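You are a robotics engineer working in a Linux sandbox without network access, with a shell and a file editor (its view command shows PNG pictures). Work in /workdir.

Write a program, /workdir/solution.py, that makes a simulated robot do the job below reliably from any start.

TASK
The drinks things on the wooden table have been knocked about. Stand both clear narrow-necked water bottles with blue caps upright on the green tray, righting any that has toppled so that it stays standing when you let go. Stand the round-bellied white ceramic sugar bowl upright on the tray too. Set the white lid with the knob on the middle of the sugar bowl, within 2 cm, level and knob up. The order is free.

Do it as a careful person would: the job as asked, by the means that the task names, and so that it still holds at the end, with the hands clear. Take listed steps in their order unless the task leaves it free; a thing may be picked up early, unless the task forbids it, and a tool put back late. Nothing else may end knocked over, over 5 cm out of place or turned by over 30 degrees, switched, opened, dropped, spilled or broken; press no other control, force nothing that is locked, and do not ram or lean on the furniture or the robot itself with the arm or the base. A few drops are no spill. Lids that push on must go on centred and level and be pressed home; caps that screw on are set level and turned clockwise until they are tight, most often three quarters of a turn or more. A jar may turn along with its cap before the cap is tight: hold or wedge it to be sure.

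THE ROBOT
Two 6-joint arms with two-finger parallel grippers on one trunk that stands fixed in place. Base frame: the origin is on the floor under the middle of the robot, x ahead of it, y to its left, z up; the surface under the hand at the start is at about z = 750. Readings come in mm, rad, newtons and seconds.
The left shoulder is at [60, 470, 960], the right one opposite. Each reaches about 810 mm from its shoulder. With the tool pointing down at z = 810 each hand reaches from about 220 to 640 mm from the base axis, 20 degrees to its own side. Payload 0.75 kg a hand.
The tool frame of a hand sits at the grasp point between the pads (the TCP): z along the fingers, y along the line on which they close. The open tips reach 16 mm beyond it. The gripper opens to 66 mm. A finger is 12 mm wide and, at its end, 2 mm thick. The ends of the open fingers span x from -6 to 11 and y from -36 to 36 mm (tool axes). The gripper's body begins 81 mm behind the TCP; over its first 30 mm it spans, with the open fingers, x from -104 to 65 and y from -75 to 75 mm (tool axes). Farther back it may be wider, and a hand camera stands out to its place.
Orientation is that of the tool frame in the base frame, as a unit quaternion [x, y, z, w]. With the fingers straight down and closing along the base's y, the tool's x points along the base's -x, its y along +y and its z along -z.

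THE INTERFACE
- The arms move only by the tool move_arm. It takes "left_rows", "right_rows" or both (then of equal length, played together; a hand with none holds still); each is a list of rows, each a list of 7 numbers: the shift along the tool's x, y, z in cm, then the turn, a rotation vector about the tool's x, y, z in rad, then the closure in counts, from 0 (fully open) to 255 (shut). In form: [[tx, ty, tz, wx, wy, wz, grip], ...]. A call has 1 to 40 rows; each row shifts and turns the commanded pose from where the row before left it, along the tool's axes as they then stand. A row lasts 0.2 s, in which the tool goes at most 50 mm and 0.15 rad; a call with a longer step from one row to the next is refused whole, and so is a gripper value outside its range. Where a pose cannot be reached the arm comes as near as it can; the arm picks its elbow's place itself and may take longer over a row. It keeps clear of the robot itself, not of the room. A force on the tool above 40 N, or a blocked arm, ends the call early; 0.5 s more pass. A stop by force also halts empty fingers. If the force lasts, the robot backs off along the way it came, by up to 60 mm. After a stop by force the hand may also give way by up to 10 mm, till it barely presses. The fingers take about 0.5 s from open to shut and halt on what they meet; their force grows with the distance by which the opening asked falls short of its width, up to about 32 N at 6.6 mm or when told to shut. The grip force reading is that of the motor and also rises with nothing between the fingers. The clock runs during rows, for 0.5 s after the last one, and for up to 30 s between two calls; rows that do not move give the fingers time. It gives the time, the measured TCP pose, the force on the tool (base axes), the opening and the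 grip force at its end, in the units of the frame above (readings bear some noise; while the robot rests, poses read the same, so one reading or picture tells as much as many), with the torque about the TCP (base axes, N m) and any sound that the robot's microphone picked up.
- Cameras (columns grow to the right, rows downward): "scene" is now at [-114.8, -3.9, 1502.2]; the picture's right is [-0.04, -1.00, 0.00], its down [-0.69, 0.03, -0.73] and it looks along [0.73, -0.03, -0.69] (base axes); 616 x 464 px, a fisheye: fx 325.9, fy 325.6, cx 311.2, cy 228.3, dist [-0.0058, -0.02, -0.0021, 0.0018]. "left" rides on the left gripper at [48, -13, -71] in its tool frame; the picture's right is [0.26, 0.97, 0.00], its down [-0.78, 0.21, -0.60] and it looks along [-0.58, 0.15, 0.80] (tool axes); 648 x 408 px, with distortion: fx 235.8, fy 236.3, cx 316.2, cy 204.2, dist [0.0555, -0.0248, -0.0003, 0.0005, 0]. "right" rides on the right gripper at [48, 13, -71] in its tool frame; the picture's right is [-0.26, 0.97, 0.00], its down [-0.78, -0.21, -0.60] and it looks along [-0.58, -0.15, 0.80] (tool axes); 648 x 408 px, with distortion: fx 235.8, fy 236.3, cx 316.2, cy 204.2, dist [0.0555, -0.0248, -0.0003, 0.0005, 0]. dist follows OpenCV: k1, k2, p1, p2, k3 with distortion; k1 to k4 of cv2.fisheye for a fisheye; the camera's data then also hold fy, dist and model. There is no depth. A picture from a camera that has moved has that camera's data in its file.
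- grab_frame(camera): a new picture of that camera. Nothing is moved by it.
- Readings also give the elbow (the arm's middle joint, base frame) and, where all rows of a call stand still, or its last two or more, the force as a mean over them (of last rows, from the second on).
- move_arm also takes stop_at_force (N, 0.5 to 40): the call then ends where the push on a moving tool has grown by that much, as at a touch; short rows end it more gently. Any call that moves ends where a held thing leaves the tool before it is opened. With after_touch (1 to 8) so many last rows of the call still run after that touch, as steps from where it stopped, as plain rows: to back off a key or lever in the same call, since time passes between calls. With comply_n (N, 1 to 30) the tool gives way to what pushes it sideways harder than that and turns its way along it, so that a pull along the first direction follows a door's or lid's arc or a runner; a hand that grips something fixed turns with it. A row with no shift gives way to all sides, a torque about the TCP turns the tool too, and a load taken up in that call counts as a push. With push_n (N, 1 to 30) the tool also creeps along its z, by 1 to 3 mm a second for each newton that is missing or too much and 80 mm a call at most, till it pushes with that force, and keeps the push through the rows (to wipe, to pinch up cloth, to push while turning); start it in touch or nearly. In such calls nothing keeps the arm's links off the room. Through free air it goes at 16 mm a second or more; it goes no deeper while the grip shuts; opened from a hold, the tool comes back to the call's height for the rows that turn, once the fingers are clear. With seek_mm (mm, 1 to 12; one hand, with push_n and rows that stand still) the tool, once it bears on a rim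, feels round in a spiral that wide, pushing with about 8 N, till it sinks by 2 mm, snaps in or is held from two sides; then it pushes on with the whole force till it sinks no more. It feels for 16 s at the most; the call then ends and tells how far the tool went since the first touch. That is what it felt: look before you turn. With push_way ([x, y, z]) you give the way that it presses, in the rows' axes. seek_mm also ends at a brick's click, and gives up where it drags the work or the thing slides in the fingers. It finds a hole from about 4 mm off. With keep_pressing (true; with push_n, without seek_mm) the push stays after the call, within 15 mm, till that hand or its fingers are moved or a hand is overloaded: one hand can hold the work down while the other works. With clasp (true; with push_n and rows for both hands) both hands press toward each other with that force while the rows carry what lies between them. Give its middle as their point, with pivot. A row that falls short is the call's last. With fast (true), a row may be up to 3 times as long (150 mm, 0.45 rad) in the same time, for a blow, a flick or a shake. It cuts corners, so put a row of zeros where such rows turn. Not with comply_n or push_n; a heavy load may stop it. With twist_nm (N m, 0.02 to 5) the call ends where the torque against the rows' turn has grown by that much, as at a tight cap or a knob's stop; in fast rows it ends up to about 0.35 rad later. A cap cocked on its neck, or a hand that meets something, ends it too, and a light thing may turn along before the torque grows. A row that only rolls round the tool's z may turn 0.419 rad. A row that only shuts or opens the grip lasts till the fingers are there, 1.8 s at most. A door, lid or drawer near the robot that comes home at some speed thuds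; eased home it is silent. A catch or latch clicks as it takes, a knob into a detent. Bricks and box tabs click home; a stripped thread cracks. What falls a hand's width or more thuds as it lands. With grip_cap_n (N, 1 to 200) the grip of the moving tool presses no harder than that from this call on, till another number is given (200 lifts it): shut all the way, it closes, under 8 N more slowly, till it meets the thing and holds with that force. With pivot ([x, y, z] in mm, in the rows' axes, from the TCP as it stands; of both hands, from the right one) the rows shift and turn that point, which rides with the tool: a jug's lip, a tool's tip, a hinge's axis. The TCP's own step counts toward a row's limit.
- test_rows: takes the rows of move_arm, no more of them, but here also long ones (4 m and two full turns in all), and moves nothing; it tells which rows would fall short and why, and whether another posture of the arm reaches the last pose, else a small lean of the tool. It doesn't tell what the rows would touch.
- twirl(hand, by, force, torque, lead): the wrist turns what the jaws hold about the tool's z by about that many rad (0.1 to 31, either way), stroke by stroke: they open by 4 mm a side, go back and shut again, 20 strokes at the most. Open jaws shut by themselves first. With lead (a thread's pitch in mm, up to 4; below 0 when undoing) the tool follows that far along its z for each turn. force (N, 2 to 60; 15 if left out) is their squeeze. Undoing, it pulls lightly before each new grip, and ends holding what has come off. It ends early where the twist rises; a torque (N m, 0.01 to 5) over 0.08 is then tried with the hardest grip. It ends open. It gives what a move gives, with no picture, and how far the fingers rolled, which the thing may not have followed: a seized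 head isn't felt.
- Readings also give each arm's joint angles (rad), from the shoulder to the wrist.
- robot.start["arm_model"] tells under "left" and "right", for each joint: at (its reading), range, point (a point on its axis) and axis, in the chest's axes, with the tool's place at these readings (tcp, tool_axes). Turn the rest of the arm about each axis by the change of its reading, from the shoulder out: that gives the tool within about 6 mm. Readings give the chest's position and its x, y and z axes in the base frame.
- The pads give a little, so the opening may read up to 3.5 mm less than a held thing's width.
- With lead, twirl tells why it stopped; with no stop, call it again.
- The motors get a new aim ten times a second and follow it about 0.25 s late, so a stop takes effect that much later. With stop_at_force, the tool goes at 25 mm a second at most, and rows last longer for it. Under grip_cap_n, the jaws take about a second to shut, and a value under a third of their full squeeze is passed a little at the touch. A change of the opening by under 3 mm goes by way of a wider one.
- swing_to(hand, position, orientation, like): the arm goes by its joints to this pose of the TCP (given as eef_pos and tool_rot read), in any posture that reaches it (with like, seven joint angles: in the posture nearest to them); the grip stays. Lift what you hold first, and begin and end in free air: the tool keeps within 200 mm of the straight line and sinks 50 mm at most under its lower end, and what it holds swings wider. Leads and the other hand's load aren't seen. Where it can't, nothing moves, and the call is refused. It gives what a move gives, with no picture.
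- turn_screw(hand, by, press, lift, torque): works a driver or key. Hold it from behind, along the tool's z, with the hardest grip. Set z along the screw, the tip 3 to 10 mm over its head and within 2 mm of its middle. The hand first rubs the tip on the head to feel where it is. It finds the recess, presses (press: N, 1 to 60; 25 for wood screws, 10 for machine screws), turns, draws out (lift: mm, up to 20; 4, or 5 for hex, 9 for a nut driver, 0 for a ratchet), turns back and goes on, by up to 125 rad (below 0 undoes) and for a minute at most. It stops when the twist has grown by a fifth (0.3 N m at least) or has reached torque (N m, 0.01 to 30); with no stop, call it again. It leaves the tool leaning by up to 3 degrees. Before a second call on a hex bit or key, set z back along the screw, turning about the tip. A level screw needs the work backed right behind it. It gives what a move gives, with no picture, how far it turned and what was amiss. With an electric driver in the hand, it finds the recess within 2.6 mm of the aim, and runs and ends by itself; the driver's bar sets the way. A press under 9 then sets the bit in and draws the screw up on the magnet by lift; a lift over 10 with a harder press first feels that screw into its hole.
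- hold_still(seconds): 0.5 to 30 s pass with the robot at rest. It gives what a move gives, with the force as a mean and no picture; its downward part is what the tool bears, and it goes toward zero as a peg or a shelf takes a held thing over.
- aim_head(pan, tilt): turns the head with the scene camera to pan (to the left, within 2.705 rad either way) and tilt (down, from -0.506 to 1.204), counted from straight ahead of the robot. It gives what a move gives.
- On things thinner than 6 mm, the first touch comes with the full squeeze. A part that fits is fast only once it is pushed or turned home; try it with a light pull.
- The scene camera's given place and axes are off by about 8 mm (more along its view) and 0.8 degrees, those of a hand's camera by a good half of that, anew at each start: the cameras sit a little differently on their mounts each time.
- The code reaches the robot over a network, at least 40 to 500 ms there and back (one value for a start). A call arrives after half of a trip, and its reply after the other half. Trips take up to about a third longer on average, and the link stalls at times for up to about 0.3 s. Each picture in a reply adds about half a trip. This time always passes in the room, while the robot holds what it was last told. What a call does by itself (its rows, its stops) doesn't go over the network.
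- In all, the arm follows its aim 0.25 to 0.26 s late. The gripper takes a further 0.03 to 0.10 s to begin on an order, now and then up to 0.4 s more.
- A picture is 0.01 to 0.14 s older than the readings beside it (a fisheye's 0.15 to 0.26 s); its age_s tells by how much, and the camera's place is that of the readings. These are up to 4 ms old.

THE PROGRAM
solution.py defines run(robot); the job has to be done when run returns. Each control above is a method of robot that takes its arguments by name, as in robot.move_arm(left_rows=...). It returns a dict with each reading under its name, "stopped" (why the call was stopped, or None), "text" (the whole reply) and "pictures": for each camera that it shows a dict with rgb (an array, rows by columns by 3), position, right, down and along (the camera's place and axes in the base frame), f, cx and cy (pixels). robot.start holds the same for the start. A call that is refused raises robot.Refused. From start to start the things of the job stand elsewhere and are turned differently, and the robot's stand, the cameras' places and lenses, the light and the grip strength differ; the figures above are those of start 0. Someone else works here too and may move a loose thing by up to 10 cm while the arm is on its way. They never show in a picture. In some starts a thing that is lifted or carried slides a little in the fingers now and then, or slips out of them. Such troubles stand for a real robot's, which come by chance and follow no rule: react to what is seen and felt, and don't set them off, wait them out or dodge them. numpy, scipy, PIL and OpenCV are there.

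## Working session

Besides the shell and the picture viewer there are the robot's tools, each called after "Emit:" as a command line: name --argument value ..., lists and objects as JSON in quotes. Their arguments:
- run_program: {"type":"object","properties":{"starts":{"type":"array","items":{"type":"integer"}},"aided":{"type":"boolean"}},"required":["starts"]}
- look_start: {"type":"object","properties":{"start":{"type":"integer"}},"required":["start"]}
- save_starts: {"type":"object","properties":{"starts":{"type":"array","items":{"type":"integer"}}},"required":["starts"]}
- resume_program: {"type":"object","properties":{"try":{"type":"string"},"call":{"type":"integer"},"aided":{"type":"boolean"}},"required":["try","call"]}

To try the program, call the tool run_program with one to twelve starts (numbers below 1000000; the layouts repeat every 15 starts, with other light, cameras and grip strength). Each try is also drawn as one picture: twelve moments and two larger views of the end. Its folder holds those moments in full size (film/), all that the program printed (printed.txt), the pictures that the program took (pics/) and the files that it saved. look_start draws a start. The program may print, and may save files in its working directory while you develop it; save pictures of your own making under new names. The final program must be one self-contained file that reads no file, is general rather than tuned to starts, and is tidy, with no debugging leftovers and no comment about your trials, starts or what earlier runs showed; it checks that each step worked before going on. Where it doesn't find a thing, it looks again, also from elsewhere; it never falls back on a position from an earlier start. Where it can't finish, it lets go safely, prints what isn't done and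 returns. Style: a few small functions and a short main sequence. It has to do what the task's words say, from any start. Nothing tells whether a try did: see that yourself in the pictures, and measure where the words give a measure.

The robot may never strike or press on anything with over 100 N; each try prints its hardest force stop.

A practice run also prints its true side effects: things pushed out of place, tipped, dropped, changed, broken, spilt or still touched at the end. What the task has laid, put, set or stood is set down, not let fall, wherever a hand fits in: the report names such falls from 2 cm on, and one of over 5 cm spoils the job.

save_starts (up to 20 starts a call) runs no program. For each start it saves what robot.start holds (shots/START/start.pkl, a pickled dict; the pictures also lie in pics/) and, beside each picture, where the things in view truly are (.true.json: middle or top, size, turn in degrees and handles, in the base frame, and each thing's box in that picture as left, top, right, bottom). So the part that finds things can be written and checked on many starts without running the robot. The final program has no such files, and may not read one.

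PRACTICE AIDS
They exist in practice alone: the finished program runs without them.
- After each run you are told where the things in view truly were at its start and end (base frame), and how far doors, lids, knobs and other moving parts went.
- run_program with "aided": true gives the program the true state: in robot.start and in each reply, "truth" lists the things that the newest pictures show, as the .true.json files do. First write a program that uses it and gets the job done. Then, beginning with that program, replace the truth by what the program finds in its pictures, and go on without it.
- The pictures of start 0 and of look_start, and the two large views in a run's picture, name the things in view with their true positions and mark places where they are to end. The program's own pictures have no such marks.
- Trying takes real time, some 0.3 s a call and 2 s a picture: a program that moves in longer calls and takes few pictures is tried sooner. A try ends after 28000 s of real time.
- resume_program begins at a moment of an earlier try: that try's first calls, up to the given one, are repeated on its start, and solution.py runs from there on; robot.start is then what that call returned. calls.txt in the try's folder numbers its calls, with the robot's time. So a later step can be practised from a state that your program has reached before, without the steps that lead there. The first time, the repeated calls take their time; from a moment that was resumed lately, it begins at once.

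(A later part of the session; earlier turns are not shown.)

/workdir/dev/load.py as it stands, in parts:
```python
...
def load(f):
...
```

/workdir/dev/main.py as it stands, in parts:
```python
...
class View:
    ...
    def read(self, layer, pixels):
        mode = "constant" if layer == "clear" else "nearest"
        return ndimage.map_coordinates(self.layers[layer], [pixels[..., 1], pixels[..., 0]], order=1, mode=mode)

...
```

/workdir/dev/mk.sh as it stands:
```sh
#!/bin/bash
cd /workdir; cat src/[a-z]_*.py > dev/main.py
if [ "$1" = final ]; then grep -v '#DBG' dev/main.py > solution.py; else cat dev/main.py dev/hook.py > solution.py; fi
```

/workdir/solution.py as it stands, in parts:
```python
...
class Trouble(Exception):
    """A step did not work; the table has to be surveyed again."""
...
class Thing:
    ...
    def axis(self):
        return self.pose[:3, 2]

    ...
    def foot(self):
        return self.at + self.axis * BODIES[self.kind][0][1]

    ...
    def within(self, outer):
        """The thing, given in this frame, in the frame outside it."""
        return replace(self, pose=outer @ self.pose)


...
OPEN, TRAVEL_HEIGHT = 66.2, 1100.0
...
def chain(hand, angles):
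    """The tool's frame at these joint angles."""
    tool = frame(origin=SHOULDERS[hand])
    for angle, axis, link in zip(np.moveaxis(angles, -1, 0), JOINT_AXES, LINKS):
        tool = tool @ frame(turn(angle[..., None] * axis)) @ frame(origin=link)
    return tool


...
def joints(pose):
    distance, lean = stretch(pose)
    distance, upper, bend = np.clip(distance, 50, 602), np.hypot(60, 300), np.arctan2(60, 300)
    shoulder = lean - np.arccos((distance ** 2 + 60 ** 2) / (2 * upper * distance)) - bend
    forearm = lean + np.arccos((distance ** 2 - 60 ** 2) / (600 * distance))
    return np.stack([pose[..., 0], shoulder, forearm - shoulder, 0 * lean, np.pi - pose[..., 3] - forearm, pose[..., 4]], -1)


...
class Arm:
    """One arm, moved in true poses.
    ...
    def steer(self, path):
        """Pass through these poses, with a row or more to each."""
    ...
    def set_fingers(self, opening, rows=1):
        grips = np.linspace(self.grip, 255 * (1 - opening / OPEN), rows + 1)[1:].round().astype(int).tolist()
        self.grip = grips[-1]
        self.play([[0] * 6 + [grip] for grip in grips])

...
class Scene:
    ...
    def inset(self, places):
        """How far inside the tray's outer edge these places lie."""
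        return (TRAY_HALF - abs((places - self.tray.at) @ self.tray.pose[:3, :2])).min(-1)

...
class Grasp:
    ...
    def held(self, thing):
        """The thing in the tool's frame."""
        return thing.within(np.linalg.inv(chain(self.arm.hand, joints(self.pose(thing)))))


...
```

Emit:
run_program --starts '[120,121,122,123,124,125,127,115]'

```text
start 120: the program ran to its end; ended at 737 s after 405 calls; force stops 0; side effects: none; picture: runs/017_start120/film.png
truly, at the start (base frame, mm): water bottle middle [340.0, -50.0, 782.0], turned 1.0 degrees; canteen tray top [702.0, 209.0, 754.0], turned 96.0 degrees; water bottle middle [314.0, -265.0, 856.0], turned 145.0 degrees; sugar bowl middle [409.0, 275.0, 782.0], turned -71.0 degrees; sugar bowl lid middle [351.0, 98.0, 768.0], turned -90.0 degrees; lid middle [314.0, -265.0, 960.0], turned 145.0 degrees; lid middle [343.0, -153.0, 782.0], turned 1.0 degrees; cup lid middle [478.0, -190.0, 765.0], turned -68.0 degrees; cup lid middle [478.0, -190.0, 759.0], turned 75.0 degrees; cup lid middle [481.0, -252.0, 782.0], turned -161.0 degrees; cup lid middle [609.0, -133.0, 765.0], turned -143.0 degrees; cup lid middle [567.0, -216.0, 771.0], turned -166.0 degrees; cup lid middle [609.0, -133.0, 759.0], turned 141.0 degrees; cup lid middle [478.0, -285.0, 759.0], turned 123.0 degrees; cup lid middle [582.0, -274.0, 799.0], turned -157.0 degrees; cup lid middle [590.0, -238.0, 759.0], turned -179.0 degrees
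truly, at the end (base frame, mm): water bottle middle [743.0, 331.0, 860.0], turned 94.0 degrees; canteen tray top [702.0, 209.0, 754.0], turned 96.0 degrees; water bottle middle [642.0, 176.0, 860.0], turned -160.0 degrees; sugar bowl middle [626.0, 319.0, 786.0], turned -60.0 degrees; sugar bowl lid middle [627.0, 319.0, 830.0], turned -56.0 degrees; paper cup middle [270.0, 540.0, 805.0], turned -110.0 degrees; small basket lid middle [500.0, 746.0, 1036.0], turned -88.0 degrees; small lidded basket middle [500.0, 746.0, 992.0], turned -88.0 degrees; medium basket lid middle [500.0, 738.0, 948.0], turned -94.0 degrees; cup lid middle [478.0, -485.0, 765.0], turned -110.0 degrees; cup lid middle [478.0, -485.0, 759.0], turned -83.0 degrees; paper cup middle [250.0, 700.0, 805.0], turned -90.0 degrees; cup lid middle [507.0, -578.0, 782.0], turned -75.0 degrees; cup lid middle [560.0, -510.0, 801.0], turned -154.0 degrees; medium lidded basket middle [500.0, 738.0, 898.0], turned -94.0 degrees; near box clip middle [624.0, 602.0, 911.0], turned to -0.0 degrees (shut 0.0, open 100.0)
truly, parts that move: near box clip turns from 0 (shut) to 100 (open) degrees: -0 at the start, -0 to -0 on the way, -0 at the end
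moves|['bowll', 'lidl', 'bottr', 'bottl', 'bottr', 'bottl']|STOP left [  -1.   354.2 1110.8    1.3    0. ] 254.0 t: out of reach

start 121: the program ran to its end; ended at 729 s after 378 calls; force stops 0; side effects: none; picture: runs/017_start121/film.png
truly, at the start (base frame, mm): water bottle middle [340.0, -50.0, 782.0], turned 1.0 degrees; canteen tray top [582.0, 230.0, 754.0], turned 90.0 degrees; water bottle middle [281.0, -176.0, 856.0], turned 42.0 degrees; sugar bowl middle [308.0, 323.0, 782.0], turned 153.0 degrees; sugar bowl lid middle [351.0, 98.0, 768.0], turned -90.0 degrees; lid middle [281.0, -176.0, 960.0], turned 42.0 degrees; lid middle [343.0, -153.0, 782.0], turned 1.0 degrees; paper cup middle [270.0, 540.0, 805.0], turned -110.0 degrees; near box clip middle [624.0, 602.0, 911.0], turned to -0.0 degrees (shut 0.0, open 100.0); cup lid middle [478.0, -190.0, 765.0], turned -68.0 degrees; cup lid middle [478.0, -190.0, 759.0], turned 75.0 degrees; canteen tray middle [582.0, 230.0, 761.0], turned 90.0 degrees; small basket lid middle [500.0, 746.0, 1036.0], turned -88.0 degrees; medium basket lid middle [500.0, 738.0, 948.0], turned -94.0 degrees; small lidded basket middle [500.0, 746.0, 992.0], turned -88.0 degrees; cup lid middle [481.0, -252.0, 782.0], turned -161.0 degrees
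truly, at the end (base frame, mm): water bottle middle [513.0, 211.0, 860.0], turned 70.0 degrees; canteen tray top [582.0, 230.0, 754.0], turned 90.0 degrees; water bottle middle [663.0, 376.0, 860.0], turned 99.0 degrees; sugar bowl middle [521.0, 350.0, 786.0], turned 172.0 degrees; sugar bowl lid middle [522.0, 350.0, 830.0], turned -59.0 degrees; paper cup middle [270.0, 540.0, 805.0], turned -110.0 degrees; small basket lid middle [500.0, 746.0, 1036.0], turned -88.0 degrees; small lidded basket middle [500.0, 746.0, 992.0], turned -88.0 degrees; lid middle [513.0, 211.0, 964.0], turned 70.0 degrees; medium basket lid middle [500.0, 738.0, 948.0], turned -94.0 degrees; cup lid middle [478.0, -485.0, 765.0], turned -110.0 degrees; paper cup middle [250.0, 700.0, 805.0], turned -90.0 degrees; cup lid middle [478.0, -485.0, 759.0], turned -83.0 degrees; lid middle [663.0, 376.0, 964.0], turned 99.0 degrees; medium lidded basket middle [500.0, 738.0, 898.0], turned -94.0 degrees; cup lid middle [507.0, -578.0, 782.0], turned -75.0 degrees
truly, parts that move: near box clip turns from 0 (shut) to 100 (open) degrees: -0 at the start, -0 to -0 on the way, -0 at the end
moves|['bowll', 'bowll', 'lidl', 'bottr', 'bottl', 'bottr', 'bottl']|Trying again: the bowl is not where it was

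start 122: the program ran to its end; ended at 813 s after 413 calls; force stops 0; side effects: none; picture: runs/017_start122/film.png
truly, at the start (base frame, mm): water bottle middle [340.0, -100.0, 782.0], turned 1.0 degrees; canteen tray top [656.0, 150.0, 754.0], turned 97.0 degrees; water bottle middle [284.0, -326.0, 856.0], turned 180.0 degrees; sugar bowl middle [353.0, 312.0, 782.0], turned 93.0 degrees; sugar bowl lid middle [351.0, 48.0, 768.0], turned -90.0 degrees; lid middle [343.0, -203.0, 782.0], turned 1.0 degrees; lid middle [284.0, -326.0, 960.0], turned 179.0 degrees; cup lid middle [478.0, -240.0, 765.0], turned -68.0 degrees; cup lid middle [478.0, -240.0, 759.0], turned 75.0 degrees; cup lid middle [481.0, -302.0, 782.0], turned -161.0 degrees; paper cup middle [270.0, 490.0, 805.0], turned -110.0 degrees; cup lid middle [609.0, -183.0, 765.0], turned -143.0 degrees; cup lid middle [567.0, -266.0, 771.0], turned -166.0 degrees; cup lid middle [609.0, -183.0, 759.0], turned 141.0 degrees; cup lid middle [478.0, -335.0, 759.0], turned 123.0 degrees; near box clip middle [624.0, 552.0, 911.0], turned to -0.0 degrees (shut 0.0, open 100.0)
truly, at the end (base frame, mm): water bottle middle [591.0, 124.0, 860.0], turned 100.0 degrees; canteen tray top [656.0, 150.0, 754.0], turned 97.0 degrees; water bottle middle [713.0, 285.0, 860.0], turned -103.0 degrees; sugar bowl middle [577.0, 260.0, 786.0], turned 100.0 degrees; sugar bowl lid middle [576.0, 260.0, 830.0], turned -58.0 degrees; small basket lid middle [500.0, 696.0, 1036.0], turned -88.0 degrees; paper cup middle [270.0, 490.0, 805.0], turned -110.0 degrees; small lidded basket middle [500.0, 696.0, 992.0], turned -88.0 degrees; medium basket lid middle [500.0, 688.0, 948.0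], turned -94.0 degrees; paper cup middle [250.0, 650.0, 805.0], turned -90.0 degrees; medium lidded basket middle [500.0, 688.0, 898.0], turned -94.0 degrees; near box clip middle [624.0, 552.0, 911.0], turned to -0.0 degrees (shut 0.0, open 100.0); large basket lid middle [500.0, 680.0, 849.0], turned -87.0 degrees; cup lid middle [478.0, -535.0, 765.0], turned -110.0 degrees; cup lid middle [478.0, -535.0, 759.0], turned -83.0 degrees; cup lid middle [481.0, -302.0, 782.0], turned -161.0 degrees
truly, parts that move: near box clip turns from 0 (shut) to 100 (open) degrees: -0 at the start, -0 to -0 on the way, -0 at the end
moves|['bowll', 'lidl', 'bottr', 'bottl', 'bottr', 'bottl']

start 123: the program ran to its end; ended at 697 s after 373 calls; force stops 0; side effects: none; picture: runs/017_start123/film.png
truly, at the start (base frame, mm): water bottle middle [340.0, -100.0, 782.0], turned 1.0 degrees; canteen tray top [679.0, 165.0, 754.0], turned 14.0 degrees; water bottle middle [241.0, -334.0, 856.0], turned -161.0 degrees; sugar bowl middle [280.0, 215.0, 782.0], turned 166.0 degrees; sugar bowl lid middle [351.0, 48.0, 768.0], turned -90.0 degrees; lid middle [343.0, -203.0, 782.0], turned 1.0 degrees; lid middle [241.0, -334.0, 960.0], turned -161.0 degrees; cup lid middle [478.0, -240.0, 765.0], turned -68.0 degrees; cup lid middle [478.0, -240.0, 759.0], turned 75.0 degrees; cup lid middle [481.0, -302.0, 782.0], turned -161.0 degrees; cup lid middle [609.0, -183.0, 765.0], turned -143.0 degrees; cup lid middle [609.0, -183.0, 759.0], turned 141.0 degrees; cup lid middle [567.0, -266.0, 771.0], turned -166.0 degrees; paper cup middle [270.0, 490.0, 805.0], turned -110.0 degrees; cup lid middle [478.0, -335.0, 759.0], turned 123.0 degrees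; cup lid middle [582.0, -324.0, 799.0], turned -157.0 degrees
truly, at the end (base frame, mm): water bottle middle [578.0, 59.0, 860.0], turned 90.0 degrees; canteen tray top [679.0, 165.0, 754.0], turned 14.0 degrees; water bottle middle [701.0, 235.0, 860.0], turned -99.0 degrees; sugar bowl middle [554.0, 200.0, 786.0], turned -176.0 degrees; sugar bowl lid middle [554.0, 199.0, 830.0], turned -66.0 degrees; small basket lid middle [500.0, 696.0, 1036.0], turned -88.0 degrees; paper cup middle [270.0, 490.0, 805.0], turned -110.0 degrees; small lidded basket middle [500.0, 696.0, 992.0], turned -88.0 degrees; medium basket lid middle [500.0, 688.0, 948.0], turned -94.0 degrees; paper cup middle [250.0, 650.0, 805.0], turned -90.0 degrees; medium lidded basket middle [500.0, 688.0, 898.0], turned -94.0 degrees; near box clip middle [624.0, 552.0, 911.0], turned to -0.0 degrees (shut 0.0, open 100.0); large basket lid middle [500.0, 680.0, 849.0], turned -87.0 degrees; cup lid middle [478.0, -535.0, 765.0], turned -110.0 degrees; cup lid middle [478.0, -535.0, 759.0], turned -83.0 degrees; cup lid middle [560.0, -560.0, 801.0], turned -154.0 degrees
truly, parts that move: near box clip turns from 0 (shut) to 100 (open) degrees: -0 at the start, -0 to -0 on the way, -0 at the end
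moves|['bowll', 'lidl', 'bottr', 'bottl', 'bottr', 'bottl']

start 124: the program ran to its end; ended at 728 s after 409 calls; force stops 0; side effects: none; picture: runs/017_start124/film.png
truly, at the start (base frame, mm): water bottle middle [340.0, 0.0, 782.0], turned 1.0 degrees; canteen tray top [576.0, 266.0, 754.0], turned -88.0 degrees; water bottle middle [235.0, -287.0, 856.0], turned 144.0 degrees; sugar bowl middle [316.0, 372.0, 782.0], turned -84.0 degrees; sugar bowl lid middle [351.0, 148.0, 768.0], turned -90.0 degrees; lid middle [343.0, -103.0, 782.0], turned 1.0 degrees; paper cup middle [270.0, 590.0, 805.0], turned -110.0 degrees; cup lid middle [478.0, -140.0, 765.0], turned -68.0 degrees; cup lid middle [478.0, -140.0, 759.0], turned 75.0 degrees; lid middle [235.0, -287.0, 960.0], turned 144.0 degrees; cup lid middle [481.0, -202.0, 782.0], turned -161.0 degrees; near box clip middle [624.0, 652.0, 911.0], turned to -0.0 degrees (shut 0.0, open 100.0); cup lid middle [567.0, -166.0, 771.0], turned -166.0 degrees; small basket lid middle [500.0, 796.0, 1036.0], turned -88.0 degrees; cup lid middle [609.0, -83.0, 765.0], turned -143.0 degrees; small lidded basket middle [500.0, 796.0, 992.0], turned -88.0 degrees
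truly, at the end (base frame, mm): water bottle middle [662.0, 407.0, 860.0], turned 110.0 degrees; canteen tray top [576.0, 266.0, 754.0], turned -88.0 degrees; water bottle middle [520.0, 252.0, 860.0], turned -161.0 degrees; sugar bowl middle [515.0, 389.0, 786.0], turned -82.0 degrees; sugar bowl lid middle [514.0, 390.0, 830.0], turned -56.0 degrees; lid middle [520.0, 252.0, 964.0], turned -161.0 degrees; paper cup middle [270.0, 590.0, 805.0], turned -110.0 degrees; small basket lid middle [500.0, 796.0, 1036.0], turned -88.0 degrees; cup lid middle [478.0, -435.0, 765.0], turned -110.0 degrees; cup lid middle [507.0, -528.0, 782.0], turned -75.0 degrees; lid middle [662.0, 407.0, 964.0], turned 110.0 degrees; small lidded basket middle [500.0, 796.0, 992.0], turned -88.0 degrees; cup lid middle [478.0, -435.0, 759.0], turned -83.0 degrees; cup lid middle [478.0, -551.0, 759.0], turned -41.0 degrees; medium basket lid middle [500.0, 788.0, 948.0], turned -94.0 degrees; cup lid middle [560.0, -460.0, 801.0], turned -154.0 degrees
truly, parts that move: near box clip turns from 0 (shut) to 100 (open) degrees: -0 at the start, -0 to -0 on the way, -0 at the end
moves|['bowll', 'lidl', 'bottr', 'bottl', 'bottr', 'bottl']

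start 125: the program ran to its end; ended at 688 s after 372 calls; force stops 0; side effects: none; picture: runs/017_start125/film.png
truly, at the start (base frame, mm): water bottle middle [340.0, -100.0, 782.0], turned 1.0 degrees; canteen tray top [608.0, 179.0, 754.0], turned -86.0 degrees; water bottle middle [331.0, -347.0, 856.0], turned -165.0 degrees; sugar bowl middle [276.0, 264.0, 782.0], turned -23.0 degrees; sugar bowl lid middle [351.0, 48.0, 768.0], turned -90.0 degrees; lid middle [331.0, -347.0, 960.0], turned -165.0 degrees; lid middle [343.0, -203.0, 782.0], turned 1.0 degrees; paper cup middle [270.0, 490.0, 805.0], turned -110.0 degrees; canteen tray middle [608.0, 179.0, 761.0], turned -86.0 degrees; cup lid middle [478.0, -240.0, 765.0], turned -68.0 degrees; cup lid middle [478.0, -240.0, 759.0], turned 75.0 degrees; small basket lid middle [500.0, 696.0, 1036.0], turned -88.0 degrees; medium basket lid middle [500.0, 688.0, 948.0], turned -94.0 degrees; small lidded basket middle [500.0, 696.0, 992.0], turned -88.0 degrees; cup lid middle [481.0, -302.0, 782.0], turned -161.0 degrees; medium lidded basket middle [500.0, 688.0, 898.0], turned -94.0 degrees
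truly, at the end (base frame, mm): water bottle middle [548.0, 154.0, 860.0], turned 100.0 degrees; canteen tray top [608.0, 179.0, 754.0], turned -86.0 degrees; water bottle middle [687.0, 330.0, 860.0], turned -76.0 degrees; sugar bowl middle [545.0, 294.0, 786.0], turned -2.0 degrees; sugar bowl lid middle [546.0, 294.0, 830.0], turned -56.0 degrees; small basket lid middle [500.0, 696.0, 1036.0], turned -88.0 degrees; paper cup middle [270.0, 490.0, 805.0], turned -110.0 degrees; small lidded basket middle [500.0, 696.0, 992.0], turned -88.0 degrees; medium basket lid middle [500.0, 688.0, 948.0], turned -94.0 degrees; paper cup middle [250.0, 650.0, 805.0], turned -90.0 degrees; medium lidded basket middle [500.0, 688.0, 898.0], turned -94.0 degrees; near box clip middle [624.0, 552.0, 911.0], turned to -0.0 degrees (shut 0.0, open 100.0); large basket lid middle [500.0, 680.0, 849.0], turned -87.0 degrees; cup lid middle [478.0, -535.0, 765.0], turned -110.0 degrees; cup lid middle [478.0, -535.0, 759.0], turned -83.0 degrees; cup lid middle [481.0, -302.0, 782.0], turned -161.0 degrees
truly, parts that move: near box clip turns from 0 (shut) to 100 (open) degrees: -0 at the start, -0 to -0 on the way, -0 at the end
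moves|['bowll', 'lidl', 'bottr', 'bottl', 'bottr', 'bottl']

start 127: the program ran to its end; ended at 825 s after 397 calls; force stops 0; side effects: none; picture: runs/017_start127/film.png
truly, at the start (base frame, mm): water bottle middle [390.0, -50.0, 782.0], turned 1.0 degrees; canteen tray top [674.0, 204.0, 754.0], turned 90.0 degrees; water bottle middle [270.0, -234.0, 856.0], turned 84.0 degrees; sugar bowl middle [320.0, 309.0, 782.0], turned 112.0 degrees; sugar bowl lid middle [401.0, 98.0, 768.0], turned -90.0 degrees; lid middle [270.0, -234.0, 960.0], turned 84.0 degrees; lid middle [393.0, -153.0, 782.0], turned 1.0 degrees; cup lid middle [528.0, -190.0, 765.0], turned -68.0 degrees; paper cup middle [320.0, 540.0, 805.0], turned -110.0 degrees; cup lid middle [528.0, -190.0, 759.0], turned 75.0 degrees; cup lid middle [531.0, -252.0, 782.0], turned -161.0 degrees; cup lid middle [528.0, -285.0, 759.0], turned 123.0 degrees; cup lid middle [617.0, -216.0, 771.0], turned -166.0 degrees; cup lid middle [659.0, -133.0, 765.0], turned -143.0 degrees; cup lid middle [659.0, -133.0, 759.0], turned 141.0 degrees; cup lid middle [632.0, -274.0, 799.0], turned -157.0 degrees
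truly, at the end (base frame, mm): water bottle middle [727.0, 342.0, 860.0], turned 106.0 degrees; canteen tray top [674.0, 204.0, 754.0], turned 90.0 degrees; water bottle middle [614.0, 202.0, 860.0], turned 130.0 degrees; sugar bowl middle [612.0, 332.0, 786.0], turned 127.0 degrees; sugar bowl lid middle [612.0, 332.0, 830.0], turned -59.0 degrees; paper cup middle [320.0, 540.0, 805.0], turned -110.0 degrees; small basket lid middle [550.0, 746.0, 1036.0], turned -88.0 degrees; small lidded basket middle [550.0, 746.0, 992.0], turned -88.0 degrees; paper cup middle [300.0, 700.0, 805.0], turned -90.0 degrees; medium basket lid middle [550.0, 738.0, 948.0], turned -94.0 degrees; cup lid middle [528.0, -485.0, 765.0], turned -110.0 degrees; cup lid middle [528.0, -485.0, 759.0], turned -83.0 degrees; medium lidded basket middle [550.0, 738.0, 898.0], turned -94.0 degrees; cup lid middle [557.0, -578.0, 782.0], turned -75.0 degrees
truly, parts that move: near box clip turns from 0 (shut) to 100 (open) degrees: -0 at the start, -0 to -0 on the way, -0 at the end
moves|['bowll', 'lidl', 'bottr', 'bottl', 'bottr', 'bottl']|STOP left [  -0.9  345.3 1108.3    1.3    0. ] 252.0 t: out of reach

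start 115: the program ran to its end; ended at 822 s after 426 calls; force stops 0; side effects: none; picture: runs/017_start115/film.png
truly, at the start (base frame, mm): water bottle middle [343.0, -49.0, 782.0], turned 2.0 degrees; canteen tray top [664.0, 148.0, 754.0], turned -7.0 degrees; water bottle middle [318.0, -188.0, 856.0], turned -96.0 degrees; sugar bowl middle [315.0, 279.0, 782.0], turned 28.0 degrees; sugar bowl lid middle [351.0, 98.0, 768.0], turned -90.0 degrees; lid middle [318.0, -188.0, 960.0], turned -96.0 degrees; lid middle [347.0, -153.0, 782.0], turned 2.0 degrees; cup lid middle [478.0, -190.0, 765.0], turned -68.0 degrees; cup lid middle [478.0, -190.0, 759.0], turned 75.0 degrees; cup lid middle [481.0, -252.0, 782.0], turned -161.0 degrees; paper cup middle [270.0, 540.0, 805.0], turned -110.0 degrees; near box clip middle [624.0, 602.0, 911.0], turned to -0.0 degrees (shut 0.0, open 100.0); cup lid middle [567.0, -216.0, 771.0], turned -166.0 degrees; cup lid middle [609.0, -133.0, 765.0], turned -143.0 degrees; cup lid middle [609.0, -133.0, 759.0], turned 141.0 degrees; cup lid middle [478.0, -285.0, 759.0], turned 123.0 degrees
truly, at the end (base frame, mm): water bottle middle [702.0, 215.0, 860.0], turned 85.0 degrees; canteen tray top [664.0, 148.0, 754.0], turned -7.0 degrees; water bottle middle [537.0, 101.0, 860.0], turned -61.0 degrees; sugar bowl middle [559.0, 227.0, 786.0], turned 28.0 degrees; sugar bowl lid middle [559.0, 227.0, 830.0], turned -75.0 degrees; paper cup middle [270.0, 540.0, 805.0], turned -110.0 degrees; small basket lid middle [500.0, 746.0, 1036.0], turned -88.0 degrees; small lidded basket middle [500.0, 746.0, 992.0], turned -88.0 degrees; medium basket lid middle [500.0, 738.0, 948.0], turned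 -94.0 degrees; paper cup middle [250.0, 700.0, 805.0], turned -90.0 degrees; cup lid middle [478.0, -485.0, 765.0], turned -110.0 degrees; cup lid middle [478.0, -485.0, 759.0], turned -83.0 degrees; medium lidded basket middle [500.0, 738.0, 898.0], turned -94.0 degrees; cup lid middle [507.0, -578.0, 782.0], turned -75.0 degrees; near box clip middle [624.0, 602.0, 911.0], turned to -0.0 degrees (shut 0.0, open 100.0); cup lid middle [560.0, -510.0, 801.0], turned -154.0 degrees
truly, parts that move: near box clip turns from 0 (shut) to 100 (open) degrees: -0 at the start, -0 to -0 on the way, -0 at the end
moves|['bowll', 'bowll', 'lidl', 'lidl', 'bottr', 'bottl', 'bottr', 'bottl']|Trying again: the bowl is not where it was|STOP left [ -0.9 472.3 809.9   0.5   0. ] 379.0 t: stopped in row 2 (left hand): the held |Trying again: the lid is not in the left hand|STOP left [  -0.4  610.1 1060.7    1.3   -0. ] 449.0 t: out of reach
```

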